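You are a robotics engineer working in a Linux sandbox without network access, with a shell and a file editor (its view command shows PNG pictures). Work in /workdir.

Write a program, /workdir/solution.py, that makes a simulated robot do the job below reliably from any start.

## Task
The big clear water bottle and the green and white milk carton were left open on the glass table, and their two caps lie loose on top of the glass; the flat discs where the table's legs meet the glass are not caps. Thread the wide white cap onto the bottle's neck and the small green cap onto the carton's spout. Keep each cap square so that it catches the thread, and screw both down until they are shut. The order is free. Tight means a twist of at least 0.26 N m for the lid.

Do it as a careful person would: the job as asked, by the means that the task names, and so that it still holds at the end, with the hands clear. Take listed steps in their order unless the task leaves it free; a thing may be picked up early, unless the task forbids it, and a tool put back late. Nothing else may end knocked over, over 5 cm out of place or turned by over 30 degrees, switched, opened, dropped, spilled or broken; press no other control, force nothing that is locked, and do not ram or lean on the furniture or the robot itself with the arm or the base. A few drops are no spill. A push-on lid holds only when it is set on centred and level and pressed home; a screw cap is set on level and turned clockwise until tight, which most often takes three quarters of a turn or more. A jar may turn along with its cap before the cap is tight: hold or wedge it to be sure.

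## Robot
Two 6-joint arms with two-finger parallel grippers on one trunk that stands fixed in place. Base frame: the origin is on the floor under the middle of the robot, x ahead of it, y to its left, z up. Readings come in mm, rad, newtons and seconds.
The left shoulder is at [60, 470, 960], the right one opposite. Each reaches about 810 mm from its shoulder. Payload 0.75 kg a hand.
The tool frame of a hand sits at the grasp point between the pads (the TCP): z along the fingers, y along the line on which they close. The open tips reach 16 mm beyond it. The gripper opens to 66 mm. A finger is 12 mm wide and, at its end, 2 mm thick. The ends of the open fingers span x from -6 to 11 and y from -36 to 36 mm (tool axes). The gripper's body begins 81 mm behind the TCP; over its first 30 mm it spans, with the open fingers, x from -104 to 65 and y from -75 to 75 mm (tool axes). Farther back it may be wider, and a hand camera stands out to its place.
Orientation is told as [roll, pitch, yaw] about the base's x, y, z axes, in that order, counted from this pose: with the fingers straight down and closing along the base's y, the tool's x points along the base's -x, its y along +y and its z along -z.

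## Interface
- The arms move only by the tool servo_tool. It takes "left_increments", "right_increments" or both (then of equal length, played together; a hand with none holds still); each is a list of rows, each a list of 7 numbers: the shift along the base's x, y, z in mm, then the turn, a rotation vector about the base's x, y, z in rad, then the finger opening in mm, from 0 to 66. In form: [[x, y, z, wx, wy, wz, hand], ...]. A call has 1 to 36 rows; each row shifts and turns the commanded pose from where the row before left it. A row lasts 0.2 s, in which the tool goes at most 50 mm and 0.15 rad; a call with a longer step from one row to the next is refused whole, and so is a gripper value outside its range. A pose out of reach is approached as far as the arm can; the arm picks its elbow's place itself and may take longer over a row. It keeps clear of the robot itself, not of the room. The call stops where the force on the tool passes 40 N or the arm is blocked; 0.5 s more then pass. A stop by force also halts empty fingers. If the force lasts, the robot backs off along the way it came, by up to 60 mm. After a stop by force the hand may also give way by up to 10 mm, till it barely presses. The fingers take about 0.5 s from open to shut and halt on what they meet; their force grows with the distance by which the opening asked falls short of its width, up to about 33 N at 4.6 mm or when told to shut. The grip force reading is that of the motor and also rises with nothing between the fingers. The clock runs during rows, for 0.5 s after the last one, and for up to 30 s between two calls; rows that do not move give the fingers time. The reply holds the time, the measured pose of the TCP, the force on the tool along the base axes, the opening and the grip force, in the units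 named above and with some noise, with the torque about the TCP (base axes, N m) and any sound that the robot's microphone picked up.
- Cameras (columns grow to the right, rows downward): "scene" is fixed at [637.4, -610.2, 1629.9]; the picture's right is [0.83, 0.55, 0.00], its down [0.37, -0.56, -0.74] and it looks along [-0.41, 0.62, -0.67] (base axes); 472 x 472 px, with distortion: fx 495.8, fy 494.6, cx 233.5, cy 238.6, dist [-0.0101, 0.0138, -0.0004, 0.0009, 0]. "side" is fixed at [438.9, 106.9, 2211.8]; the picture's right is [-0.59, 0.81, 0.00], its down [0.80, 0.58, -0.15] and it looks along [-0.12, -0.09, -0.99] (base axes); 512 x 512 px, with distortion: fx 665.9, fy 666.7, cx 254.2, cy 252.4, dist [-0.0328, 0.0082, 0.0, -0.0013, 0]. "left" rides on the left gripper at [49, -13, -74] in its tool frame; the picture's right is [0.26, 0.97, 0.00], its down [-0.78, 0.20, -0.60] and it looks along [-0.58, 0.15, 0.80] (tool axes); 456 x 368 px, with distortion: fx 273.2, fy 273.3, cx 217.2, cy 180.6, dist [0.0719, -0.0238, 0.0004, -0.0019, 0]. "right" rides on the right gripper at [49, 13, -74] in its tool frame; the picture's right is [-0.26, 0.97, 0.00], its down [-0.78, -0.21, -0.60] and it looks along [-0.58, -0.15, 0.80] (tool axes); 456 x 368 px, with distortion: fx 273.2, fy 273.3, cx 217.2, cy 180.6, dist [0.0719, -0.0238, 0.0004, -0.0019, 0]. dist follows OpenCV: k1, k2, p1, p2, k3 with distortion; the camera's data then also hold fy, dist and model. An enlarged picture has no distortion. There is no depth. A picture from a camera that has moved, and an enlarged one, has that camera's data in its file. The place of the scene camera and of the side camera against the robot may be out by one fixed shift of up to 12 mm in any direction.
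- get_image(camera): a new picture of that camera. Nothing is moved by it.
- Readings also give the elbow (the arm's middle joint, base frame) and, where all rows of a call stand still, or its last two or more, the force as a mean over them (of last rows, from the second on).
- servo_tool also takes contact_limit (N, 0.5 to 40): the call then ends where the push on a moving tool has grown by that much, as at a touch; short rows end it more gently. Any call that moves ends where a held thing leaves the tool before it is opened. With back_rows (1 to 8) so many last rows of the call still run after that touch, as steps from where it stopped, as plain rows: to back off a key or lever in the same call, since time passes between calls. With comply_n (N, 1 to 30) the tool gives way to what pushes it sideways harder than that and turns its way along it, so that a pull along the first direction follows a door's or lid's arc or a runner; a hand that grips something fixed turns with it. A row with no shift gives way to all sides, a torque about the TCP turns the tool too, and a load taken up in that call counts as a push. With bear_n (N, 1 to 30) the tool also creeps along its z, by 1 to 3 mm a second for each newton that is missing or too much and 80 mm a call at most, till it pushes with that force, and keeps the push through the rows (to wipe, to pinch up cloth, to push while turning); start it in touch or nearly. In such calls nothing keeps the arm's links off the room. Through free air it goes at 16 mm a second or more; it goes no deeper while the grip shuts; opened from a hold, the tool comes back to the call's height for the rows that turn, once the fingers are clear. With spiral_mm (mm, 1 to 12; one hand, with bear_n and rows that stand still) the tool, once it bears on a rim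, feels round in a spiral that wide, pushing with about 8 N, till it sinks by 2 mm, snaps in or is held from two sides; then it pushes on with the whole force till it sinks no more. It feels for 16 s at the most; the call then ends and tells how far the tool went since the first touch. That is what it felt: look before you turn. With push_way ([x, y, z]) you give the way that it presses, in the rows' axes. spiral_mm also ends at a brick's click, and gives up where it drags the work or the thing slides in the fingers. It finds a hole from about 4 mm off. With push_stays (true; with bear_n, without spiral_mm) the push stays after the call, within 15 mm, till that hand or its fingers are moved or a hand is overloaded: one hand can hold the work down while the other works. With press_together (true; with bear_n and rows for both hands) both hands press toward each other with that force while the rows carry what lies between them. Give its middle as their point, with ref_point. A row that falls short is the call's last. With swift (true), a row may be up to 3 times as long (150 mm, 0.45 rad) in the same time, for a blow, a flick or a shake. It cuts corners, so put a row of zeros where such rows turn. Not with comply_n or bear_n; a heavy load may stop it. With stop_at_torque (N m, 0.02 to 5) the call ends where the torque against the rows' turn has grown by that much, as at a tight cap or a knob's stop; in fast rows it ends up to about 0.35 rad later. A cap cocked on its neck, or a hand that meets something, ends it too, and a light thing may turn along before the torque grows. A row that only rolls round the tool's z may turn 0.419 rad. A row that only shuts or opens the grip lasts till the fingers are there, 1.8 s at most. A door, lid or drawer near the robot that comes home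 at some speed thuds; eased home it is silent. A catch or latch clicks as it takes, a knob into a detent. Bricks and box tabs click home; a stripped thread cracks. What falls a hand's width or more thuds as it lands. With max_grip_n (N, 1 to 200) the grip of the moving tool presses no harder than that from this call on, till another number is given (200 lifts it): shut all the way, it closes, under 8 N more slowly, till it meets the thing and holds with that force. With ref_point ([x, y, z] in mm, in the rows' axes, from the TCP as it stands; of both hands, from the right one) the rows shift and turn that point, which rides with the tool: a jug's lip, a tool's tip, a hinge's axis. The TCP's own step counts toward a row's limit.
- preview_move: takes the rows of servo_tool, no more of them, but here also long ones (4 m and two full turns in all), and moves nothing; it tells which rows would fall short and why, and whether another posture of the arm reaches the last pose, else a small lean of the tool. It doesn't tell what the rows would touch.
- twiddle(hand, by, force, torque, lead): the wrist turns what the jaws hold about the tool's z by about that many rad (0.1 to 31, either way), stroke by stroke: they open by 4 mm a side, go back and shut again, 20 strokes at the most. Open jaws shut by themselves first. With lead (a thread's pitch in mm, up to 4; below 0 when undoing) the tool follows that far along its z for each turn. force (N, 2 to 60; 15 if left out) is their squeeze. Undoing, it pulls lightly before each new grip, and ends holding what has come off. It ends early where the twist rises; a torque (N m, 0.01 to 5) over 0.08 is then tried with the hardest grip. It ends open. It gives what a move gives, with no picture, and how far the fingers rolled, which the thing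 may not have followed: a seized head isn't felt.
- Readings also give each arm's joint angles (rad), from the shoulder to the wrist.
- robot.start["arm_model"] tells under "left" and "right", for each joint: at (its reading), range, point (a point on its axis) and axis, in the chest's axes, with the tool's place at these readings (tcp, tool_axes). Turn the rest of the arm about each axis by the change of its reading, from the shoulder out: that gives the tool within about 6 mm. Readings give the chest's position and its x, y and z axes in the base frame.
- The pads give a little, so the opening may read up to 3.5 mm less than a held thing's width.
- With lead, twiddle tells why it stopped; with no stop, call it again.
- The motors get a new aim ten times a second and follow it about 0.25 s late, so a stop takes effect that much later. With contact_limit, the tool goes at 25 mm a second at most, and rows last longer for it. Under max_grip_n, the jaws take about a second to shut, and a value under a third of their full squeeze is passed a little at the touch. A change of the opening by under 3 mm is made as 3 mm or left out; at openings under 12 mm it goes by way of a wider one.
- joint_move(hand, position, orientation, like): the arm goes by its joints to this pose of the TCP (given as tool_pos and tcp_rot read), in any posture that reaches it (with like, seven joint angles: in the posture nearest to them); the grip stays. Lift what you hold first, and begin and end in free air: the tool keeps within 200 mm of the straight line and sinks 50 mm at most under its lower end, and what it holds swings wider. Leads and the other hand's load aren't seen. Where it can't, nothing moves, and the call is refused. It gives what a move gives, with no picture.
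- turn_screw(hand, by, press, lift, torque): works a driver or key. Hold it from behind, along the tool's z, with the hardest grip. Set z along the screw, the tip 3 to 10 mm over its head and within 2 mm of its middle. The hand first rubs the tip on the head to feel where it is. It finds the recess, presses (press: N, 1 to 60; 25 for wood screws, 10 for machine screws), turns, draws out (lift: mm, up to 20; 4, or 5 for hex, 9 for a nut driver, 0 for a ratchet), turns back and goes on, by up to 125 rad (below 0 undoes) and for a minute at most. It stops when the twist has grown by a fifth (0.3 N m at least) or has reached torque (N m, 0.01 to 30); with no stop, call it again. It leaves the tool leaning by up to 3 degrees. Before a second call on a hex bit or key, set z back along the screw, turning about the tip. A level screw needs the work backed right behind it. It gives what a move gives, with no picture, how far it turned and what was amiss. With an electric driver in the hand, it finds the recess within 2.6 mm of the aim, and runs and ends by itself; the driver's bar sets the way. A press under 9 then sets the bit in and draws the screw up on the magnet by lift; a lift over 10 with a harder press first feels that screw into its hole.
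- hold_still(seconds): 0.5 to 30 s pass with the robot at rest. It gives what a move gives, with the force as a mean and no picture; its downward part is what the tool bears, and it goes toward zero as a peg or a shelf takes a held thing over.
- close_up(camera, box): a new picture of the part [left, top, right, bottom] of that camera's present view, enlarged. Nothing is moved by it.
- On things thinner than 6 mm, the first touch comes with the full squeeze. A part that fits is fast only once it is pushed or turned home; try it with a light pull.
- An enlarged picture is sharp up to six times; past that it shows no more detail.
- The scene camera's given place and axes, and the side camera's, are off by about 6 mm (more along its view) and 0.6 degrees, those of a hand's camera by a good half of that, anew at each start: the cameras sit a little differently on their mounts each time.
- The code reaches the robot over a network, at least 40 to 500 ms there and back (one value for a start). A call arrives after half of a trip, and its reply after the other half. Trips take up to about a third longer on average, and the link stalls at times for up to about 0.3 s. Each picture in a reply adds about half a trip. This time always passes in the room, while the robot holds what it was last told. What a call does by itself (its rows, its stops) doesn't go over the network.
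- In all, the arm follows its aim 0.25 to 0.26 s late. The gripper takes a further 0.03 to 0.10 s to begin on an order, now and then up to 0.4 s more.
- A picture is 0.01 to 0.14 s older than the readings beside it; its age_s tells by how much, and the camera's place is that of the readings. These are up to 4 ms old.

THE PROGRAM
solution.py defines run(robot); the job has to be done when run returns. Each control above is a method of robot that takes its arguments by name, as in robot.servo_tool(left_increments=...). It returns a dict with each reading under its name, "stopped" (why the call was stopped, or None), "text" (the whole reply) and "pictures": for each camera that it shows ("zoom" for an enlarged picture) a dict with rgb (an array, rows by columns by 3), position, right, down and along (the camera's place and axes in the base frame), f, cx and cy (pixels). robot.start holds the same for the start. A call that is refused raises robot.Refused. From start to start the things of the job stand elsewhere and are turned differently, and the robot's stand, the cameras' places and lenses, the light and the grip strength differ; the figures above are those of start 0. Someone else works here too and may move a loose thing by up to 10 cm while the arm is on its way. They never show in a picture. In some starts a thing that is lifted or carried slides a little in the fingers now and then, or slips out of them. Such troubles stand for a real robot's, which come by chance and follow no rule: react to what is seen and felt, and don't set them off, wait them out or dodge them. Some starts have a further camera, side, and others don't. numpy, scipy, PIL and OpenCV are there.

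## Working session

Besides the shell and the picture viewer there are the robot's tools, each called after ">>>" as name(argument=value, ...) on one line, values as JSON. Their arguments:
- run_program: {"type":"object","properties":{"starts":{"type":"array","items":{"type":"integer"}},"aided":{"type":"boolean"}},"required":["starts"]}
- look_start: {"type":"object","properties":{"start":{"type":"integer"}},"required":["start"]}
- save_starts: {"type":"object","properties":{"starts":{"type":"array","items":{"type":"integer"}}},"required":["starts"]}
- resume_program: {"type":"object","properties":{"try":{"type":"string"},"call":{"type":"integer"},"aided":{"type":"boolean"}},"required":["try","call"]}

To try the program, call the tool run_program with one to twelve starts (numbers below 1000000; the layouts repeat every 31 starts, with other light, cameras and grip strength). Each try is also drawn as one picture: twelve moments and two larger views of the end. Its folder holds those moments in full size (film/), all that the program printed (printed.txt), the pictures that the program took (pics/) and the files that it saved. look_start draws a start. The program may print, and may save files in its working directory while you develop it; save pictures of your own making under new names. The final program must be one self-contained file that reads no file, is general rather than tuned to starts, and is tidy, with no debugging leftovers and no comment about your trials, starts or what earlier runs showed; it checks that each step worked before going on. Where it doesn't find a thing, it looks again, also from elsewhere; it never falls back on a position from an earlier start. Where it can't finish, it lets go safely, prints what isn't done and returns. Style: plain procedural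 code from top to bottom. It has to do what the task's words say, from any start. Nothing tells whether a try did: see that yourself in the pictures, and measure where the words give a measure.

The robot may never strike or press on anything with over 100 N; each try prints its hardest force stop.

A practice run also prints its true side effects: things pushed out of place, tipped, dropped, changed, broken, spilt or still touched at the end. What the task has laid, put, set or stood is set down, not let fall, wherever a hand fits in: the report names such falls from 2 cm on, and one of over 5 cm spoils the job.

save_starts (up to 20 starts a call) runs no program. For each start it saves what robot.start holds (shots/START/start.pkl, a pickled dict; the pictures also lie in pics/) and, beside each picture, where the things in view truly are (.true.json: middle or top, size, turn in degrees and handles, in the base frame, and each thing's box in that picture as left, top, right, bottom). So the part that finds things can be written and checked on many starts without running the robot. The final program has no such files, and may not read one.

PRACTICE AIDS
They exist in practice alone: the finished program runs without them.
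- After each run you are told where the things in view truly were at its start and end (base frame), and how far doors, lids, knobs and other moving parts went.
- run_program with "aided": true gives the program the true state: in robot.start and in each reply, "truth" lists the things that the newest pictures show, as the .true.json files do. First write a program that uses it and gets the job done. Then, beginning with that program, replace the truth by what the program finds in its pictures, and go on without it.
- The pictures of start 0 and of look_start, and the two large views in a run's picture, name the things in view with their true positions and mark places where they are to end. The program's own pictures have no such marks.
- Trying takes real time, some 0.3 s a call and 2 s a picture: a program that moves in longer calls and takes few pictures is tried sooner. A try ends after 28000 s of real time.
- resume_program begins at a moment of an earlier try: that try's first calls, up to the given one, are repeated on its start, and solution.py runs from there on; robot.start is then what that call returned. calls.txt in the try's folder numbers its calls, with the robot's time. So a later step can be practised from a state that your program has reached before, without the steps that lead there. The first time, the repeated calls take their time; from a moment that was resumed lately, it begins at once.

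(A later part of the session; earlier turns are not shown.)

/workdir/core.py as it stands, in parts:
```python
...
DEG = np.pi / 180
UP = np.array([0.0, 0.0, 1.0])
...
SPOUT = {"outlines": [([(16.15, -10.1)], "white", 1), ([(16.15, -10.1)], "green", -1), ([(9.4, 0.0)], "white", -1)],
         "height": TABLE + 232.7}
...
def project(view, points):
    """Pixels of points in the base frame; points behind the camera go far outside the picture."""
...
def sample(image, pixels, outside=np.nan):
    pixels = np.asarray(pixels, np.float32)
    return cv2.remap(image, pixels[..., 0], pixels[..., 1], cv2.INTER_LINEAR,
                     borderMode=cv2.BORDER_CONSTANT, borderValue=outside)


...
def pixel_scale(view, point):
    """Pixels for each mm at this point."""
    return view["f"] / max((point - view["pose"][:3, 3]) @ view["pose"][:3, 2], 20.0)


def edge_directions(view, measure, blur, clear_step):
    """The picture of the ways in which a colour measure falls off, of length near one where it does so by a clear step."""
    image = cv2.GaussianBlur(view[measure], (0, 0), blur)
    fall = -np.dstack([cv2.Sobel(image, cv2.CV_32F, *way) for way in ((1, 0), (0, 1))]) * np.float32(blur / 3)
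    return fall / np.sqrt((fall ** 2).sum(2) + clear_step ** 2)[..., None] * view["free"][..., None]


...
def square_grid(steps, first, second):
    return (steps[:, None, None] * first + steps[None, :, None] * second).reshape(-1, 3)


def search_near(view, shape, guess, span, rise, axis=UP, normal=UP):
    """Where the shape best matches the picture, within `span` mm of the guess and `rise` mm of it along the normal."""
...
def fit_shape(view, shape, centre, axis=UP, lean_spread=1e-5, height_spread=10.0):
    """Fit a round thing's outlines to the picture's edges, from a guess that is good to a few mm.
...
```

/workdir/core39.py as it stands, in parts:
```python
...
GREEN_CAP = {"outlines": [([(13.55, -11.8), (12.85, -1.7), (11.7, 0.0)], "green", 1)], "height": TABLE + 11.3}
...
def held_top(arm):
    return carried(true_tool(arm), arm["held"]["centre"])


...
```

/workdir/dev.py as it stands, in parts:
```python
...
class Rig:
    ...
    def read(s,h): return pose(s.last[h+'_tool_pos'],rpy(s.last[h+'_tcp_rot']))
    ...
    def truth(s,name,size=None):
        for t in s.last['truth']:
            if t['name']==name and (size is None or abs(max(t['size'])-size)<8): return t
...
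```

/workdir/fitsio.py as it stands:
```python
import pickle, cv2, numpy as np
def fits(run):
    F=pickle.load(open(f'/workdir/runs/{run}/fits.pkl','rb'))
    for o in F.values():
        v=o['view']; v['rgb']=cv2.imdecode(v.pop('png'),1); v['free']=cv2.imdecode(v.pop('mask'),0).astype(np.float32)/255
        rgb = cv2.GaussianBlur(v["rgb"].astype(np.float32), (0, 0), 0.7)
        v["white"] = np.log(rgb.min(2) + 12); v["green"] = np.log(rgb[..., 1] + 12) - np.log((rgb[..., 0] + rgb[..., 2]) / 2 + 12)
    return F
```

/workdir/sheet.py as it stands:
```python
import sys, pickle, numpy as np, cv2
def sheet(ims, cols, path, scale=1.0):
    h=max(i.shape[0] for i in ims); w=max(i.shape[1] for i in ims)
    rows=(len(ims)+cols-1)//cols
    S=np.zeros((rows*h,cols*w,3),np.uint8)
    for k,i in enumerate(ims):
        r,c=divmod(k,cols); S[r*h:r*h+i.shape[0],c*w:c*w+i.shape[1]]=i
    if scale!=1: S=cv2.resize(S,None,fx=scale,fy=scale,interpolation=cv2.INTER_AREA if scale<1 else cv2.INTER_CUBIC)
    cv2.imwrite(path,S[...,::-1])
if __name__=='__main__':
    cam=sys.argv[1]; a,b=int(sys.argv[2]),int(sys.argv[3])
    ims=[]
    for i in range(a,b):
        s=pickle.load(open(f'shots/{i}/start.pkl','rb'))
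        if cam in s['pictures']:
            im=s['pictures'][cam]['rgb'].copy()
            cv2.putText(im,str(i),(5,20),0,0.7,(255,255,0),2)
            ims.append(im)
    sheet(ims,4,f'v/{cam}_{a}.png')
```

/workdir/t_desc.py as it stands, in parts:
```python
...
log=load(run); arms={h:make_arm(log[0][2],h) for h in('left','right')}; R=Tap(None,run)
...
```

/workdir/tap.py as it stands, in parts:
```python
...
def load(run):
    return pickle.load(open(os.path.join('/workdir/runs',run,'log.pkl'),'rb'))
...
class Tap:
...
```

```bash
cd /workdir; grep -v "measure\|settle" runs/039_start29/printed.txt | cut -c1-175 | head -120
```

```text
[7|18] found [(array([338., 228., 983.]), [[300.0, 154.0], [348.0, 286.0], [418.0, 258.0]]), (array([ 498.,  154., 1011.]), [[320.0, -78.0], [376.0, 258.0], [478.0, 58.0]])] g
[7|18] plan left -7.6 70 35
[7|18] plan right -inf 0 0
[22|50] neck [339.55 224.24 982.9 ] err [ 0.   0.  -0.  -0.3 -2.3  0.1 -0.2  0.3  0. ] [ 5.3  3.4 -0.6]
[22|50] plan left -10.2 70 35
[43|82] held [-6.   1.  14.4] [-0.56 -0.01 -0.83] scale 0.996 fit [ 0.1  0.4 -0.2] [0.2 1.5] m0.58 26.2
[45|84] held [-6.   1.  14.4] [-0.56 -0.01 -0.83] scale 0.996 fit [-0.  -1.2  0.7] [1. 2.] m0.47 26.2
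[45|84] FETCH_CAP  [339.6 224.2 982.9] tw 0.00 rel 0 turned 0 gc[293, 147, 775] y-89 t1 carton[332, 225, 866] y150 t0
[47|91] held [-4.1 -0.  12.1] [-0.56 -0.01 -0.83] scale 0.996 fit [ 0.3 -0.2 -0.1] [-2.3  1.3] m0.71 26.2
[57|109]   move [-0.4  1.2  2. ] gc[333, 223, 987] y-38 t10 carton[332, 225, 867] y150 t0
[57|109] SEATED rel 0 turned 0 gc[333, 223, 987] y-38 t10 carton[332, 225, 867] y150 t0
[61|117] TURN_CAP  [338.2 225.9 990.4] tw 0.00 rel 69 turned 70 gc[329, 224, 986] y-108 t12 carton[331, 225, 867] y149 t0
[62|119] LIFT_VESSEL  [338.2 225.9 990.4] tw 0.00 rel 70 turned 70 gc[328, 223, 1009] y-109 t12 carton[332, 225, 866] y149 t0
[63|119] HANGS_ON False [338.2 225.9 990.4] tw 0.00 rel 70 turned 70 gc[328, 223, 1009] y-109 t12 carton[332, 225, 866] y149 t0
[65|124] held [-1.  -1.2  5.7] [-0.56 -0.01 -0.83] scale 0.996 fit [ 0.3 -0.2 -0.1] [-4.9  2. ] m0.58 26.2
[70|136]   move [-0.1  0.6  5.7] gc[330, 227, 987] y-38 t7 carton[332, 225, 866] y149 t0
[71|138]   move [ 3.8 -2.7 10.7] gc[334, 224, 992] y-38 t9 carton[332, 225, 866] y149 t0
[73|141]   move [0.3 0.5 4.6] gc[330, 227, 986] y-37 t11 carton[332, 225, 866] y149 t0
[74|143]   move [ 3.6 -1.1 10.1] gc[334, 225, 992] y-37 t6 carton[330, 228, 866] y150 t0
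[84|155]   move [-1.9 -0.1  6.5] gc[328, 226, 988] y-38 t1 carton[329, 228, 867] y150 t0
[85|157]   move [ 2.  -3.9 11.1] gc[332, 223, 993] y-37 t2 carton[330, 228, 866] y150 t0
[91|164]   move [0.1 0.6 2.4] gc[330, 227, 984] y-37 t0 carton[330, 228, 867] y150 t0
[91|164] SEATED rel 0 turned 70 gc[330, 227, 984] y-37 t0 carton[330, 228, 867] y150 t0
[95|172] TURN_CAP  [339.5 225.2 990.9] tw 0.00 rel 56 turned 70 gc[333, 229, 984] y-107 t0 carton[334, 229, 867] y136 t0
[96|175] LIFT_VESSEL  [339.5 225.2 990.9] tw 0.00 rel 56 turned 70 gc[332, 229, 1000] y-107 t1 carton[332, 231, 883] y136 t1
[97|175] HANGS_ON True [339.5 225.2 990.9] tw 0.00 rel 56 turned 70 gc[332, 229, 1000] y-107 t1 carton[332, 231, 883] y136 t1
[99|179] SET_DOWN  [339.9 225.2 991.5] tw 0.00 rel 55 turned 70 gc[334, 229, 984] y-107 t1 carton[332, 231, 867] y135 t2
[107|195] TURN_CAP  [341.9 226.7 989.9] tw 0.00 rel 174 turned 225 gc[335, 224, 982] y99 t1 carton[336, 225, 867] y100 t1
[110|200] LET_GO  [341.9 226.7 989.9] tw 0.00 rel 174 turned 225 gc[337, 225, 982] y99 t0 carton[337, 225, 866] y100 t0
[123|220] REGRIP  [344.6 224.9 990.4] tw 0.00 rel 174 turned 225 gc[337, 225, 982] y99 t0 carton[337, 225, 867] y100 t0
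[124|222]   press 10.0 [344.3 224.3 990.3] [-0.1 -0.3 14.2] tw -0.10 rel 174 turned 225 gc[337, 225, 982] y99 t0 carton[337, 225, 866] y100 t0
[125|223]   press 20.0 [344.6 224.4 990.3] [-8.2  6.9 21.3] tw -0.12 rel 174 turned 225 gc[337, 225, 982] y99 t0 carton[337, 225, 866] y100 t0
[126|225]   press 20.0 [344.7 224.1 990. ] [-11.2   8.   18.1] tw -0.05 rel 194 turned 225 gc[337, 225, 982] y79 t0 carton[337, 225, 867] y100 t0
[127|227]   press 20.0 [344.9 223.8 989.4] [-10.    7.2  20.3] tw 0.02 rel 214 turned 246 gc[337, 225, 982] y59 t0 carton[337, 225, 867] y100 t0
[128|228]   press 20.0 [344.7 223.6 989.3] [-8.5  7.8 17.1] tw 0.03 rel 221 turned 266 gc[337, 224, 982] y52 t0 carton[337, 225, 867] y100 t0
[129|229]   press 20.0 [344.8 223.6 989. ] [-5.8  4.1 23.3] tw -0.00 rel 228 turned 272 gc[337, 224, 981] y45 t0 carton[337, 225, 867] y100 t0
[130|231]   press 20.0 [344.8 223.6 989.1] [-6.4  6.9 18.9] tw 0.00 rel 235 turned 280 gc[337, 224, 981] y38 t0 carton[337, 225, 867] y100 t0
[131|232]   press 20.24149969176203 [344.9 223.7 988.9] [-4.6  3.2 25.4] tw 0.02 rel 242 turned 287 gc[337, 225, 981] y31 t0 carton[337, 225, 867] y100 t0
[132|234]   press 21.28141821287424 [344.8 223.5 988.8] [-4.4  3.7 21.1] tw 0.06 rel 248 turned 294 gc[337, 224, 981] y25 t0 carton[337, 225, 867] y100 t0
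[133|235]   press 22.351337288535433 [344.9 223.6 988.6] [-6.8  6.1 24.4] tw 0.14 rel 254 turned 301 gc[337, 224, 981] y18 t0 carton[337, 225, 867] y99 t0
[134|236]   press 23.345800249346077 [346.1 223.3 988.3] [-3.7  3.  23.1] tw 0.15 rel 257 turned 307 gc[339, 224, 981] y12 t0 carton[339, 224, 866] y96 t0
[135|238]   press 24.305388634259778 [346.1 223.6 987.7] [-6.6  7.7 22.3] tw 0.18 rel 262 turned 314 gc[339, 224, 981] y7 t0 carton[339, 224, 866] y96 t0
[136|239]   press 25.296577924818067 [346.2 223.6 987.4] [-8.8 10.6 24.8] tw 0.27 rel 267 turned 320 gc[339, 224, 981] y2 t0 carton[339, 224, 866] y96 t0
[137|240]   press 26.0 [346.2 222.8 987. ] [ 0.5  3.5 29.7] tw 0.24 rel 271 turned 327 gc[339, 224, 981] y-4 t0 carton[339, 224, 866] y94 t0
[138|242]   press 26.0 [346.3 223.  984.8] [-8.3  8.6 23.4] tw 0.22 rel 271 turned 333 gc[339, 224, 981] y-4 t0 carton[339, 224, 866] y94 t0
[139|243]   press 26.0 [346.2 222.8 981.4] [-8.9  6.9 22.8] tw 0.26 rel 270 turned 340 gc[339, 224, 981] y-4 t0 carton[339, 224, 866] y93 t0
[140|244]   press 26.0 [345.9 222.9 976.3] [ 2.7  0.2 32.4] tw -0.04 rel 270 turned 346 gc[339, 224, 980] y-4 t0 carton[339, 224, 865] y93 t0
[141|246]   press 26.0 [347.2 223.4 976.1] [-11.1  10.9  18.8] tw 0.11 rel 271 turned 353 gc[340, 224, 980] y-8 t0 carton[340, 224, 865] y90 t0
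[141|246] WRING  [347.2 223.4 976.6] tw 0.27 rel 271 turned 270 gc[340, 224, 980] y-8 t0 carton[340, 224, 865] y90 t0
[144|250] LET_GO  [347.2 223.4 976.6] tw 0.27 rel 270 turned 270 gc[340, 224, 981] y-6 t0 carton[340, 224, 866] y91 t0
[153|266] REGRIP  [349.7 224.2 980.7] tw 0.27 rel 270 turned 270 gc[340, 225, 981] y-6 t0 carton[340, 225, 867] y91 t0
[154|267]   press 10.0 [350.4 223.7 980.8] [ 0.7 -2.5 20.8] tw -0.08 rel 270 turned 270 gc[340, 224, 981] y-6 t0 carton[340, 224, 866] y91 t0
[155|269]   press 20.0 [350.6 223.2 979.8] [-10.5   7.4  17. ] tw -0.12 rel 270 turned 270 gc[340, 224, 981] y-6 t0 carton[340, 224, 866] y91 t0
[156|270]   press 20.0 [350.7 223.6 977.5] [-3.2  1.5 18.5] tw 0.22 rel 271 turned 270 gc[340, 224, 979] y-8 t0 carton[340, 224, 865] y90 t0
[157|272]   press 20.0 [351.4 222.5 977.6] [-10.2   9.3  21. ] tw 0.26 rel 270 turned 276 gc[340, 224, 979] y-13 t0 carton[340, 224, 865] y84 t0
[158|273]   press 20.0 [351.8 222.5 977.5] [ 0.9  0.8 27.1] tw 0.32 rel 270 turned 282 gc[341, 224, 979] y-19 t0 carton[341, 224, 865] y78 t0
[159|274]   press 20.54253133018667 [352.3 222.1 977.1] [-8.2  7.5 18.3] tw 0.25 rel 270 turned 289 gc[342, 224, 979] y-25 t0 carton[341, 224, 865] y72 t0
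[160|276]   press 21.45818604777063 [353.  222.6 977. ] [-7.5  6.2 22.3] tw 0.31 rel 270 turned 295 gc[342, 225, 979] y-31 t0 carton[342, 225, 865] y66 t0
[161|277]   press 22.376420380270964 [353.6 222.2 977.2] [-6.   6.2 19. ] tw 0.25 rel 270 turned 301 gc[344, 225, 979] y-36 t0 carton[344, 225, 865] y61 t0
[162|278]   press 23.342289373074397 [353.9 221.9 977.1] [-4.5  6.9 31.1] tw 0.42 rel 271 turned 307 gc[344, 224, 979] y-41 t0 carton[344, 224, 865] y57 t0
[162|278] WRING  [353.9 221.9 977.6] tw 0.42 rel 271 turned 270 gc[344, 224, 979] y-41 t0 carton[344, 224, 865] y57 t0
[165|283] LET_GO  [353.9 221.9 977.6] tw 0.42 rel 270 turned 270 gc[344, 224, 981] y-41 t0 carton[344, 224, 866] y56 t0
[166|283] plan_carry [ 125. -205.    0.]
[172|295] REGRIP  [350.9 222.4 986.5] tw 0.42 rel 270 turned 270 gc[344, 224, 981] y-41 t0 carton[344, 224, 866] y56 t0
[173|297] LIFT_VESSEL  [350.9 222.4 986.5] tw 0.42 rel 270 turned 270 gc[345, 224, 1004] y-40 t0 carton[345, 224, 890] y57 t0
[174|297] HANGS_ON True [350.9 222.4 986.5] tw 0.42 rel 270 turned 270 gc[345, 224, 1004] y-40 t0 carton[345, 224, 890] y57 t0
[177|307] SET_DOWN  [339.5 224.1 986.9] tw 0.42 rel 270 turned 270 gc[331, 224, 981] y92 t1 carton[330, 224, 867] y-171 t1
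[177|307] CARRY_VESSEL True [339.5 224.1 986.9] tw 0.42 rel 270 turned 270 gc[331, 224, 981] y92 t1 carton[330, 224, 867] y-171 t1
[180|313] LET_GO  [339.5 224.1 986.9] tw 0.42 rel 270 turned 270 gc[329, 225, 981] y92 t0 carton[329, 225, 866] y-171 t0
[181|313] plan left 9.0 280 20
[181|313] plan right -inf 0 0
[196|344] neck [ 497.62  149.03 1011.5 ] err [-0.   0.  -0.1 -0.2 -2.2  0.  -0.2  0.4  0. ] [ 5.   3.6 -0.3]
[196|344] plan left 9.0 280 20
[208|363] held [-2.   0.3 -5.7] [-0.34  0.   -0.94] scale 0.993 fit [ 0.2 -0.5 -0.3] [0.2 0.3] m0.52 44.6
[210|365] held [-2.   0.3 -5.7] [-0.34  0.   -0.94] scale 0.993 fit [ 0.  -0.3  0.2] [ 1.4 -0.8] m0.57 44.6
[210|365] FETCH_CAP  [ 497.6  149.  1011.5] tw 0.00 rel 0 turned 0 wc[310, -78, 776] y-90 t1 bottle[491, 150, 894] y160 t0
[212|371] held [-2.   0.3 -5.7] [-0.34  0.   -0.94] scale 0.993 fit [ 0.2 -0.2  0.2] [0.9 0.5] m0.59 44.6
[223|386]   move [-0.9  1.5 21.5] wc[491, 151, 1052] y-1 t0 bottle[491, 150, 894] y160 t0
[224|388]   move [ 0.2  1.4 24.9] wc[492, 151, 1055] y-1 t1 bottle[491, 150, 894] y160 t0
[235|401]   move [ 2.   0.2 21.7] wc[493, 150, 1052] y-1 t1 bottle[491, 150, 894] y160 t0
[236|402]   move [ 2.6 -0.2 24.3] wc[494, 150, 1054] y-1 t0 bottle[491, 150, 894] y160 t0
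[240|408]   move [-1.7  0.1 21.8] wc[490, 150, 1052] y-1 t1 bottle[491, 150, 894] y160 t0
[241|409]   move [-3.5 -0.2 25.7] wc[488, 150, 1056] y-1 t0 bottle[491, 150, 894] y160 t0
[243|412]   move [ 2.   0.4 21.8] wc[493, 150, 1052] y-1 t1 bottle[491, 150, 894] y160 t0
[244|414]   move [ 0.   1.2 28.3] wc[491, 151, 1059] y-1 t1 bottle[491, 150, 894] y160 t0
[246|417]   move [-0.5 -0.9 14.1] wc[491, 149, 1045] y-1 t1 bottle[491, 150, 894] y160 t0
[247|419] SEATED rel 0 turned 0 wc[491, 150, 1030] y-1 t0 bottle[491, 150, 894] y161 t0
[251|428] TURN_CAP  [ 497.1  147.6 1044.7] tw 0.00 rel 66 turned 71 wc[490, 148, 1030] y-71 t0 bottle[489, 148, 894] y157 t0
[253|431] TURN_CAP  [ 500.6  149.7 1044.4] tw 0.00 rel 80 turned 90 wc[493, 150, 1030] y-90 t0 bottle[493, 151, 894] y152 t0
[253|431] plan_carry [  34. -106.   35.]
[256|437] LET_GO  [ 500.6  149.7 1044.4] tw 0.00 rel 80 turned 90 wc[493, 151, 1030] y-90 t0 bottle[493, 151, 894] y152 t0
[271|458] REGRIP  [ 497.6  150.6 1045.3] tw 0.00 rel 80 turned 90 wc[493, 150, 1030] y-90 t0 bottle[493, 150, 894] y152 t0
[272|461] LIFT_VESSEL  [ 497.6  150.6 1045.3] tw 0.00 rel 80 turned 90 wc[495, 150, 1054] y-90 t1 bottle[496, 148, 919] y152 t1
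[273|461] HANGS_ON True [ 497.6  150.6 1045.3] tw 0.00 rel 80 turned 90 wc[495, 149, 1055] y-90 t1 bottle[496, 148, 919] y152 t1
[276|470] SET_DOWN  [ 488.8  235.1 1046.7] tw 0.00 rel 79 turned 90 wc[483, 235, 1031] y-90 t1 bottle[481, 237, 895] y151 t1
[276|470] CARRY_VESSEL True [ 488.8  235.1 1046.7] tw 0.00 rel 79 turned 90 wc[483, 235, 1031] y-90 t1 bottle[481, 237, 895] y151 t1
[279|475] LET_GO  [ 488.8  235.1 1046.7] tw 0.00 rel 79 turned 90 wc[479, 238, 1030] y-90 t0 bottle[479, 238, 894] y151 t0
[289|494] REGRIP  [ 487.6  236.2 1045.5] tw 0.00 rel 79 turned 90 wc[479, 238, 1030] y-90 t0 bottle[479, 238, 894] y151 t0
[293|503] TURN_CAP  [ 486.9  236.2 1044. ] tw 0.00 rel 213 turned 225 wc[480, 238, 1028] y135 t0 bottle[480, 238, 894] y150 t0
[296|508] LET_GO  [ 486.9  236.2 1044. ] tw 0.00 rel 214 turned 225 wc[480, 238, 1028] y134 t0 bottle[480, 238, 894] y150 t0
[304|520] REGRIP  [ 487.3  236.5 1042.6] tw 0.00 rel 214 turned 225 wc[480, 238, 1028] y134 t0 bottle[480, 238, 894] y150 t0
[305|521]   press 10.0 [ 487.6  237.2 1042.8] [-2.9  0.9 13.2] tw -0.06 rel 214 turned 225 wc[480, 238, 1028] y134 t0 bottle[480, 238, 894] y150 t0
[306|523]   press 20.0 [ 487.8  237.2 1042.5] [ 8.5 -4.1 32.9] tw -0.15 rel 214 turned 225 wc[480, 238, 1028] y134 t0 bottle[480, 238, 894] y150 t0
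[307|525]   press 20.0 [ 487.8  236.9 1042.1] [-12.4   8.4  15.8] tw 0.05 rel 233 turned 225 wc[480, 238, 1028] y115 t0 bottle[480, 238, 894] y150 t0
[308|526]   press 20.0 [ 488.2  236.7 1041.2] [-17.4  10.2  11.7] tw 0.23 rel 251 turned 245 wc[480, 238, 1028] y97 t0 bottle[480, 238, 894] y150 t0
[309|528]   press 20.0 [ 488.3  236.5 1040.8] [-8.3  6.  21.1] tw 0.31 rel 256 turned 264 wc[480, 238, 1028] y92 t0 bottle[480, 238, 894] y150 t0
[310|529]   press 20.0 [ 488.2  236.4 1040.8] [-1.6  2.  22.9] tw 0.42 rel 260 turned 270 wc[480, 238, 1028] y87 t0 bottle[480, 238, 894] y149 t0
[311|531]   press 20.0 [ 488.7  236.  1040.6] [ 2.5 -0.7 23.8] tw 0.49 rel 264 turned 276 wc[480, 238, 1028] y82 t0 bottle[480, 238, 894] y148 t0
[312|532]   press 20.0 [ 488.9  236.1 1040.3] [-10.5   7.2  18. ] tw 0.50 rel 270 turned 281 wc[481, 238, 1027] y76 t0 bottle[481, 238, 894] y148 t0
[313|533]   press 20.316106767106184 [ 488.6  234.9 1040.1] [ 0.4  0.6 23.7] tw 0.51 rel 269 turned 287 wc[481, 237, 1027] y72 t0 bottle[481, 237, 894] y143 t0
[314|535]   press 21.139447595222958 [ 489.1  234.8 1039.8] [-12.2   5.3  18.1] tw 0.52 rel 269 turned 293 wc[481, 237, 1027] y67 t0 bottle[481, 237, 894] y138 t0
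[315|536]   press 22.01087737144174 [ 489.5  234.8 1039.1] [ 3.6 -1.  27.9] tw 0.56 rel 269 turned 298 wc[482, 237, 1027] y63 t0 bottle[482, 237, 894] y134 t0
[315|536] WRING  [ 489.5  234.8 1039.6] tw 0.56 rel 269 turned 270 wc[482, 237, 1027] y63 t0 bottle[482, 237, 894] y134 t0
[318|542] LET_GO  [ 489.5  234.8 1039.6] tw 0.56 rel 270 turned 270 wc[482, 236, 1027] y62 t0 bottle[482, 236, 894] y134 t0
[319|542] plan_carry [  31. -104.   35.]
[327|555] REGRIP  [ 487.8  236.6 1042.9] tw 0.56 rel 270 turned 270 wc[482, 236, 1028] y62 t0 bottle[482, 236, 894] y134 t0
[328|558] LIFT_VESSEL  [ 487.8  236.6 1042.9] tw 0.56 rel 269 turned 270 wc[482, 236, 1051] y62 t1 bottle[483, 235, 917] y133 t1
[329|558] HANGS_ON True [ 487.8  236.6 1042.9] tw 0.56 rel 269 turned 270 wc[482, 236, 1051] y62 t1 bottle[483, 235, 918] y133 t1
[332|566] SET_DOWN  [ 497.4  145.  1043.3] tw 0.56 rel 269 turned 270 wc[492, 145, 1028] y96 t1 bottle[490, 146, 895] y167 t1
[332|566] CARRY_VESSEL True [ 497.4  145.  1043.3] tw 0.56 rel 269 turned 270 wc[492, 145, 1028] y96 t1 bottle[490, 146, 895] y167 t1
```

```bash
cd /workdir; sed -n 1,22p runs/039_start29/printed.txt | cut -c1-200; python3 t_desc.py 039_start29 23 45 | cut -c1-200; cat t_desc.py; python3 - <<'EOF'
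import glob,pickle,numpy as np
for d in sorted(glob.glob('runs/0[0-2]*/log.pkl')):
    try: L=pickle.load(open(d,'rb'))
    except Exception as e: continue
    try: g=[(r[h+'_grasp_force']) for m,k,r in L for h in('left','right') if h+'_width' in r and 15<r[h+'_width']<47 and r[h+'_grasp_force']>8]
    except Exception: continue
    if len(g): print(d[5:17],np.median(g),end='; ')
EOF
```

```text
[7|18] found [(array([338., 228., 983.]), [[300.0, 154.0], [348.0, 286.0], [418.0, 258.0]]), (array([ 498.,  154., 1011.]), [[320.0, -78.0], [376.0, 258.0], [478.0, 58.0]])] gc[290, 150, 755] y-90 t0 
[7|18] plan left -7.6 70 35
[7|18] plan right -inf 0 0
[10|27] measure 983 ok [333.3 226.3 984.1] [-4.7 -1.7  1.4] m0.94 s1.00
[13|33] measure 983 ok [338.1 217.5 982.5] [ 4.1 -8.9 -0.4] m0.77 s1.00
[16|40] measure 983 ok [340.1 225.3 982.4] [ 0.   1.4 -0.5] m0.90 s1.00
[19|46] measure 983 ok [340.2 223.9 983. ] [ 0.1 -0.8  0.3] m0.76 s1.00
[22|50] measure 983 ok [339.7 224.2 982.4] [ 0.   0.1 -0.5] m0.97 s1.00
[22|50] neck [339.55 224.24 982.9 ] err [ 0.   0.  -0.  -0.3 -2.3  0.1 -0.2  0.3  0. ] [ 5.3  3.4 -0.6]
[22|50] plan left -10.2 70 35
[24|58] measure 761 NO
[27|62] measure 761 ok [298.6 152.  759.4] [-1.4 -2.  -1.9] m0.79 s1.00
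[41|80] settle False 10 [ 0.87 -3.5   1.9 ] [-1.04  0.03 -0.91]
[43|82] held [-6.   1.  14.4] [-0.56 -0.01 -0.83] scale 0.996 fit [ 0.1  0.4 -0.2] [0.2 1.5] m0.58 26.2
[45|84] held [-6.   1.  14.4] [-0.56 -0.01 -0.83] scale 0.996 fit [-0.  -1.2  0.7] [1. 2.] m0.47 26.2
[45|84] FETCH_CAP  [339.6 224.2 982.9] tw 0.00 rel 0 turned 0 gc[293, 147, 775] y-89 t1 carton[332, 225, 866] y150 t0
[47|91] held [-4.1 -0.  12.1] [-0.56 -0.01 -0.83] scale 0.996 fit [ 0.3 -0.2 -0.1] [-2.3  1.3] m0.71 26.2
[48|91] measure 983 ok [339.2 224.1 983.3] [-0.3 -0.1  0.4] m0.76 s1.00
[57|109]   move [-0.4  1.2  2. ] gc[333, 223, 987] y-38 t10 carton[332, 225, 867] y150 t0
[57|109] SEATED rel 0 turned 0 gc[333, 223, 987] y-38 t10 carton[332, 225, 867] y150 t0
[61|117] TURN_CAP  [338.2 225.9 990.4] tw 0.00 rel 69 turned 70 gc[329, 224, 986] y-108 t12 carton[331, 225, 867] y149 t0
[62|119] LIFT_VESSEL  [338.2 225.9 990.4] tw 0.00 rel 70 turned 70 gc[328, 223, 1009] y-109 t12 carton[332, 225, 866] y149 t0
23 22 dp [-55.2 -93.2 -65.9] dq [-451.2  402.9 -243.7  422.8  272.4] way [-0.6  0.6 -0.7  1.   1. ] gc[290, 150, 755] y-90 t0
25 11 dp [   1.2   -1.2 -203.2] dq [  -5.6  276.6  244.5  -15.1 -456.3] way [-0.2  0.9  0.9  0.8 -0.8] gc[290, 150, 755] y-90 t0
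28 6 dp [  2.8  17.  -24.3] dq [  20.9    4.4   87.7   11.2 -101.5] way [-0.1  0.8  1.   0.6 -0.8] gc[290, 150, 755] y-90 t0
29 2 dp [ 4.6  1.  -0.6] dq [ 9.2  1.7 -2.   6.1 -5.8] way [ 0.3  0.9  1.   1.1 -0.8] gc[290, 150, 755] y-90 t0
30 2 dp [-0.7 -0.2 -1.1] dq [-4.5  0.3  5.3  6.4 -6.4] way [-0.5  0.9  0.9  1.  -0.9] gc[290, 150, 755] y-90 t0
31 5 dp [ 0.4  6.  -7.9] dq [  6.8   6.8  21.9   3.4 -24.2] way [0.9 1.1 1.  1.8 0.2] gc[290, 150, 755] y-90 t0
32 2 dp [ 0.  -0.1 -0.1] dq [-0.   0.5 -0.7 -0.2  0.3] way [ 1.3  1.3  1.6  1.1 -1. ] gc[290, 150, 755] y-90 t0
33 2 dp [ 0.1 -0.1 -0. ] dq [ 1.4 -1.5  1.1 -2.4 -2.9] way [ 0.6  1.3  0.4 -1.7 -0.5] gc[290, 150, 755] y-90 t0
34 2 dp [ 0.3  0.  -0.1] dq [ 1.9 -2.   2.1 -2.2 -4.6] way [ 1.2  1.2  1.7  0.8 -1.1] gc[290, 150, 755] y-90 t0
35 2 dp [ 0.6 -0.6 -0.1] dq [ -2.8  -5.8  10.1   9.5 -15.2] way [-0.   1.   1.6  1.7 -1.4] gc[290, 150, 755] y-90 t0
36 2 dp [ 0.6 -7.5  4.1] dq [ -1.8   1.  -27.9 -11.9  13.4] way [-0.6  0.8 -0.5 -0.5  0.1] gc[290, 150, 755] y-90 t0
37 2 dp [-0.1  4.1 -3.9] dq [ 3.1 11.2  1.3  1.6  6. ] way [0.2 1.  1.  1.9 0.9] gc[290, 150, 755] y-90 t0
38 2 dp [0.1 0.7 0.2] dq [-0.3 -1.6  3.6  3.  -1.1] way [1.2 1.5 2.  2.5 0.6] gc[290, 150, 755] y-90 t0
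39 2 dp [-0.1  0.1 -0. ] dq [-0.2  0.4 -0.2  0.1  1. ] way [ 1.7  1.3  2.6  3.1 -0.8] gc[290, 150, 755] y-90 t0
40 2 dp [ 0.1  0.  -0. ] dq [-0.2 -0.3  0.7  1.  -0.9] way [ 1.8  0.9  2.1  2.5 -0.9] gc[290, 150, 755] y-90 t0
41 2 dp [-0.2 -0.1 -0.1] dq [-0.3 -4.5  6.8  0.3 -9.2] way [ 0.9  0.7  1.9  2.3 -0.7] gc[290, 150, 755] y-90 t0
42 3 dp [-0.6  0.7  0. ] dq [-0.5 -2.3  4.8 -0.  -2.2] way [ 0.7  0.9  1.5  1.5 -0.5] gc[292, 150, 756] y-90 t0
44 4 dp [ 0.6 -2.7 18.7] dq [  0.7 -45.4   4.1  -6.7  20.3] way [ 0.2 -1.   0.4 -0.6  1. ] gc[293, 147, 775] y-89 t1
from tap import *
import sys
from core import *
run,a,b=sys.argv[1],int(sys.argv[2]),int(sys.argv[3])
log=load(run); arms={h:make_arm(log[0][2],h) for h in('left','right')}; R=Tap(None,run)
np.set_printoptions(precision=1,suppress=True,linewidth=200)
for n,(m,k,r) in enumerate(log):
    R.note(r)
    if m!='servo_tool': continue
    h='left' if 'left_increments' in k else 'right'; A=arms[h]; q0=A['angles']; l0=A['lag']; p0=forward(A,q0)[0][:3,3]; take_readings(A,r)
    if a<=n<=b: print(n,len(k[h+'_increments']),'dp',forward(A,A['angles'])[0][:3,3]-p0,'dq',(A['angles']-q0)[:5]*1000,'way',(A['lag']/PLAY)[:5],R.tr('gc'))
005_start3/l 29.9; 006_start3/l 30.1; 007_start3/l 30.1; 018_start3/l 29.85; 019_start3/l 29.9; 020_start3/l 30.0; 021_start3/l 30.0; 022_start3/l 30.0; 024_start3/l 29.95; 025_start3/l 30.0; 026_start0/l 33.3; 027_start0/l 33.0; 028_start0/l 33.0; 029_start0/l 33.0; 
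```

View /workdir/runs/039_start29/film.png

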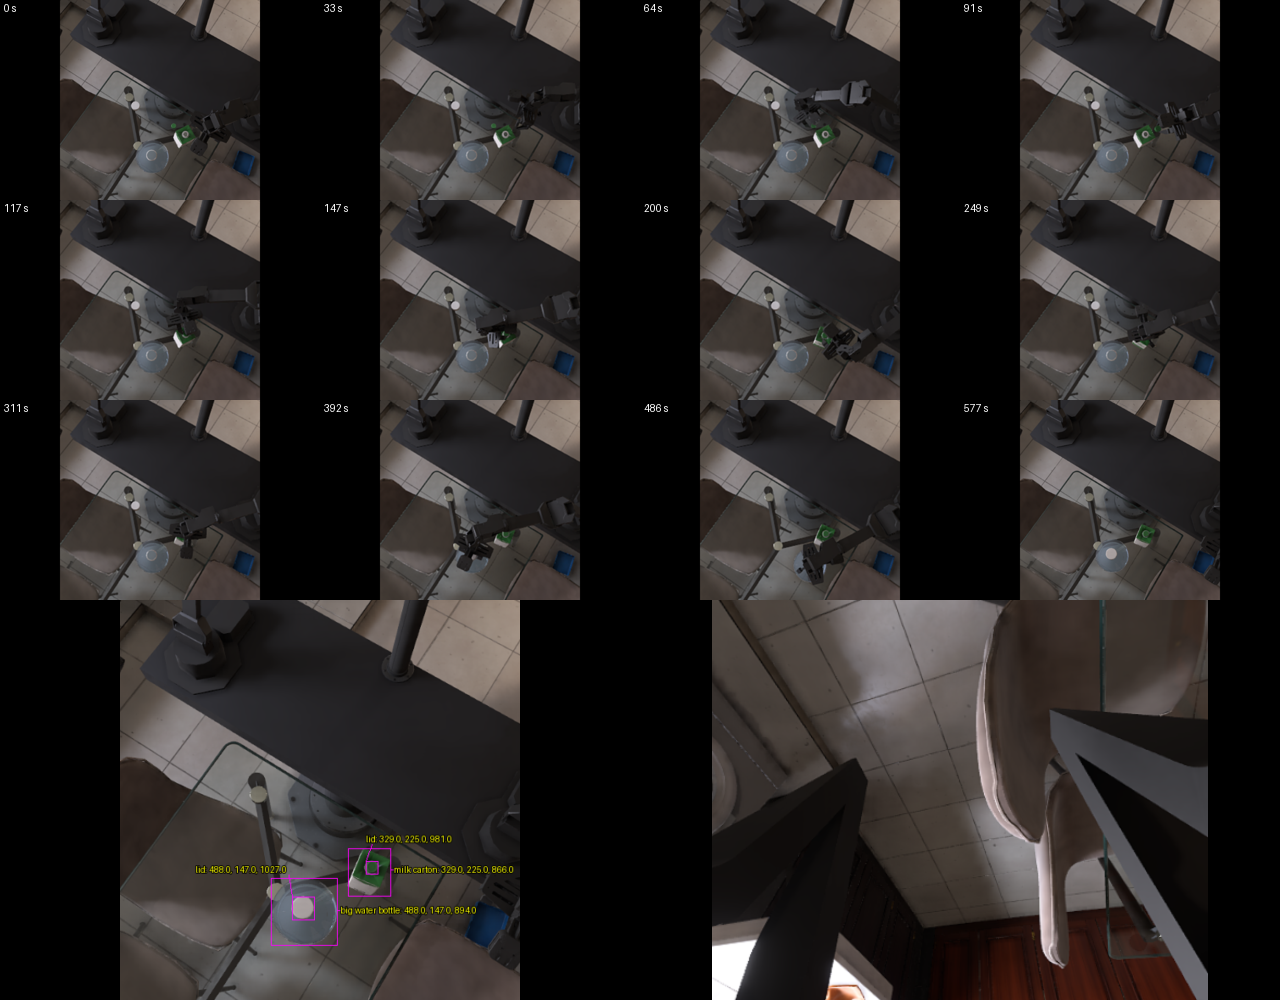

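```bash
cd /workdir; cat > t_sq.py <<'EOF'
import sys
from fitsio import *
from core import *
from sheet import sheet
np.set_printoptions(precision=1,suppress=True,linewidth=200)
def scores(view,centre,half,yaws,blur=1.5):
    fall=edge_directions(view,"green",max(blur*pixel_scale(view,centre),0.8),0.1)
    ways=yaws[:,None,None,None]+np.arange(4)[:,None,None]*np.pi/2
    out=np.cos(ways)*np.eye(3)[0]+np.sin(ways)*np.eye(3)[1]; along=np.cross(UP,out)
    pts=centre+half*(out+np.linspace(-0.85,0.85,12)[:,None]*along)
    px=project(view,pts).reshape(len(yaws),-1,2); t=project(view,pts+along).reshape(len(yaws),-1,2)-px
    n=t[...,::-1]*[-1,1]/np.linalg.norm(t,axis=2,keepdims=True)
    return (np.maximum((sample(fall,px,0.0)*n).sum(2),0)**4).mean(1)
if __name__=='__main__':
  S={}
  for run in sys.argv[1:]:
    for n,o in fits(run).items():
        if o['shape'].get('height')!=SPOUT['height']: continue
        v=o['view']; f=fit_shape(v,SPOUT,search_near(v,SPOUT,o['guess'],o['span'],8)); y=o['truth']['carton']['yaw']*DEG
        for h in np.arange(32,39,1.):
            for d in np.arange(10,34,2.):
                S[h,d]=S.get((h,d),0)+scores(v,f['centre']-d*UP,h,np.array([y]),0.8)[0]
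        print(o['truth']['carton']['size'],end='')
  print()
  for h in np.arange(32,39,1.): print(h,np.array([S[h,d] for d in np.arange(10,34,2.)]))
EOF
python3 t_sq.py 039_start19 039_start29 039_start3 039_start5 | tail -8 | cut -c1-150
```

```text
[69.0, 69.0, 233.0][69.0, 69.0, 233.0][69.0, 69.0, 233.0][69.0, 69.0, 233.0][69.0, 69.0, 233.0][69.0, 69.0, 233.0][69.0, 69.0, 233.0][69.0, 69.0, 233.
32.0 [14.7 11.3  7.5  4.8  3.5  3.4  3.1  2.8  2.5  2.3  2.1  2.1]
33.0 [15.8 15.7 12.5  9.8  7.9  6.1  4.6  3.7  3.2  2.7  2.4  2.3]
34.0 [11.1 13.2 11.4 10.6  9.3  7.3  6.   4.8  3.9  3.1  2.4  2. ]
35.0 [ 5.9  9.3 10.7  9.8  8.8  8.2  7.2  6.3  5.7  4.9  4.1  3.3]
36.0 [2.3 6.4 8.2 7.6 7.3 7.5 7.2 6.4 5.9 5.6 5.2 4.8]
37.0 [0.5 1.8 4.7 5.4 5.5 5.4 5.7 5.8 5.2 4.5 4.4 4.3]
38.0 [0.2 0.6 2.4 3.8 3.7 4.2 4.5 5.  5.1 4.7 4.  3.6]
```

```bash
cd /workdir; cat > t_sq2.py <<'EOF'
import sys
from tap import *
import core39 as C
from core39 import *
from t_sq import scores
from sheet import sheet
run=sys.argv[1]; R=Tap(None,run); cur={}; f=C.look_closely; cv=C.close_vessel; ims=[]; out=[]
def g(rb,arm,place,radius):
    v=f(rb,arm,place,radius); job=cur['job']
    if v is None or np.linalg.norm(place-job['place'])>30: return v
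    c=np.r_[(held_top(arm) if arm['held'] and job['seated'] else job['place'])[:2],971.0]
    if arm['held'] and job['seated']: c[2]=held_top(arm)[2]-17
    yaws=np.arange(90)*DEG; s=scores(v,c,33.3,yaws); y=s.argmax(); t=R.truth['carton']['yaw']
    far=s[np.abs((np.arange(90)-y+45)%90-45)>12].max()
    print(R.n,'held' if arm['held'] else '',round(radius),'err %.0f score %.2f next %.2f'%((y-t+45)%90-45,s.max(),far))
    im=v['rgb'].copy(); q=[c+47*np.array([np.cos((y+45+90*k)*DEG),np.sin((y+45+90*k)*DEG),0]) for k in range(4)]
    cv2.polylines(im,[project(v,q).astype(np.int32)],True,(255,0,0),1); ims.append(im)
    return v
def h(rb,arms,job,other):
    if job['cap'] is not GREEN_CAP: raise End
    cur['job']=job; return cv(rb,arms,job,other)
C.look_closely=g; C.close_vessel=h
try: C.run(R)
except End as e: print(e)
sheet(ims[-9:],3,'t.png')
EOF
time python3 t_sq2.py 039_start29
```

```text
10  50 err 10 score 0.34 next 0.34
13  37 err -17 score 0.19 next 0.12
16  37 err 0 score 0.56 next 0.35
19  37 err -8 score 0.27 next 0.24
22  37 err 5 score 0.34 next 0.32
48 held 35 err 1 score 0.65 next 0.29
63 held 52 err 29 score 0.05 next 0.03
66 held 35 err 0 score 0.64 next 0.26
97 held 52 err -2 score 0.36 next 0.23
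112  40 err 5 score 0.46 next 0.38
148  40 err 0 score 0.61 next 0.30
166  40 err 4 score 0.49 next 0.24
168  40 err 0 score 0.55 next 0.33
174 held 52 err 0 score 0.56 next 0.28
181  40 err 3 score 0.60 next 0.31

real	0m10.734s
user	0m10.736s
sys	0m0.160s
```

View /workdir/t.png

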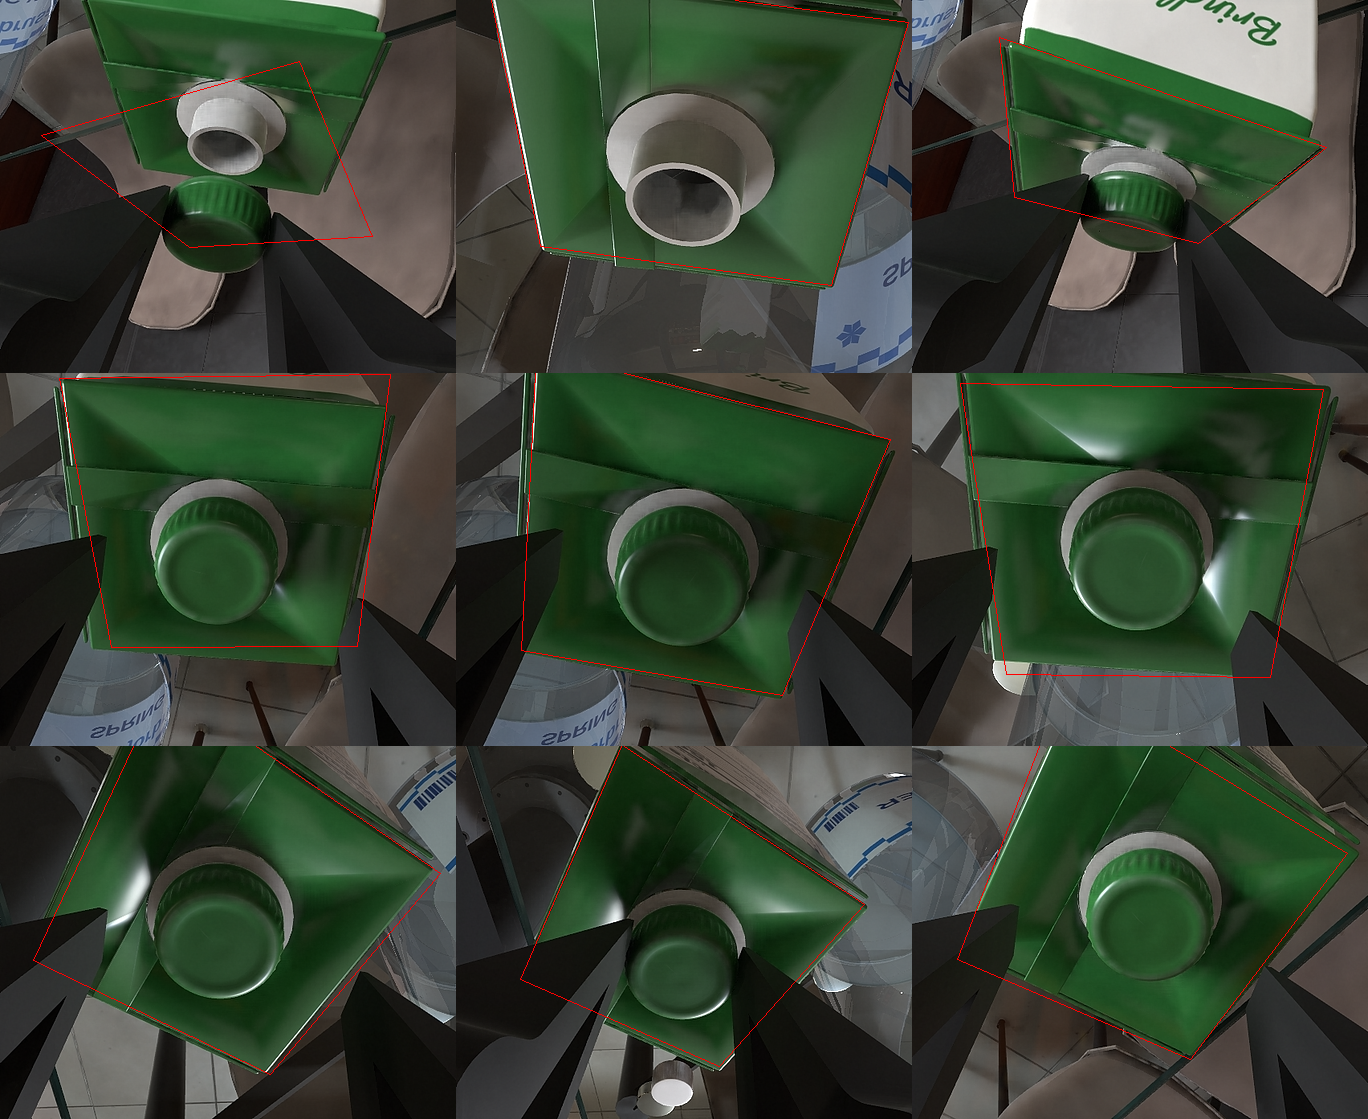

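```bash
cd /workdir; cat > t_sq.py <<'EOF'
from core import *
def square_turn(view, middle):
    steps = np.arange(-55, 55.1, 0.5)
    pixels = project(view, middle + square_grid(steps, *np.eye(3)[:2])).reshape(len(steps), -1, 2)
    top = cv2.GaussianBlur(sample(np.where(view["free"] > 0.5, view["green"], np.nan), pixels), (0, 0), 1.5)
    slope_x, slope_y = np.nan_to_num(np.gradient(top))
    steep = np.hypot(slope_x, slope_y)
    weight = steep ** 4 / (steep ** 4 + 0.03 ** 4) * (np.abs(np.hypot(*np.meshgrid(steps, steps)) - 40) < 14)
    turns = np.arange(90) * DEG
    votes = np.histogram(np.arctan2(slope_y, slope_x) % (np.pi / 2), 90, (0, np.pi / 2), weights=weight)[0]
    votes = np.exp(20 * (np.cos(4 * (turns[:, None] - turns)) - 1)) @ votes
    return votes
EOF
python3 - <<'EOF'
s=open('/workdir/t_sq2.py').read()
s=s.replace('import scores','import square_turn').replace('s=scores(v,c,33.3,yaws)','s=square_turn(v,c)')
s=s.replace("""print(R.n,'held' if arm['held'] else '',round(radius),'err %.0f score %.2f next %.2f'%((y-t+45)%90-45,s.max(),far))""","""print(R.n,'h' if arm['held'] else '','%.0f (%.0f/%.0f);'%((y-t+45)%90-45,s.max(),far),end=' ')""")
open('/workdir/t_sq2.py','w').write(s)
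EOF
for s in 29 19 3 5; do python3 t_sq2.py 039_start$s; done
```

```text
10  -1 (2483/211); 13  -1 (1673/207); 16  -1 (1993/105); 19  -1 (1390/104); 22  -1 (1810/158); 48 h -1 (1585/79); 63 h -1 (1027/323); 66 h -1 (1566/74); 97 h -1 (1473/353); 112  -1 (1553/156); 148  -1 (1493/147); 166  0 (1319/209); 168  0 (1705/246); 174 h -1 (1399/233); 181  -1 (1492/190); 
10  -1 (2219/189); 13  -1 (1967/184); 16  0 (2063/137); 19  -1 (1498/173); 22  -1 (1914/197); 42 h 0 (1381/104); 53 h -1 (1505/154); 66  -1 (1608/128); 77  -1 (1659/267); 96  -1 (1653/212); 98  -1 (1179/189); 105 h -1 (1457/175); 112  0 (1294/181); 
11  -1 (2165/167); 14  -1 (1657/105); 17  0 (1687/159); 20  -1 (1478/115); 23  0 (1626/102); 41 h 0 (1071/102); 87 h 0 (1066/101); 131 h 0 (935/90); 138 h -1 (1182/98); 149  0 (1202/95); 158 h 0 (886/266); 166  0 (1429/208); 185  0 (1346/148); 187  0 (1119/124); 194 h 0 (908/177); 201  0 (1029/162); 
10  0 (1745/240); 13  -2 (1169/109); 16  -1 (2018/161); 19  -1 (1253/98); 22  0 (1717/185); 50 h -1 (1177/105); 104 h -1 (1142/100); 136 h -2 (1345/271); 151  0 (1457/204); 176  -1 (1553/179); 178  -1 (1227/158); 187 h -1 (1116/185); 194  0 (1363/158); 
```

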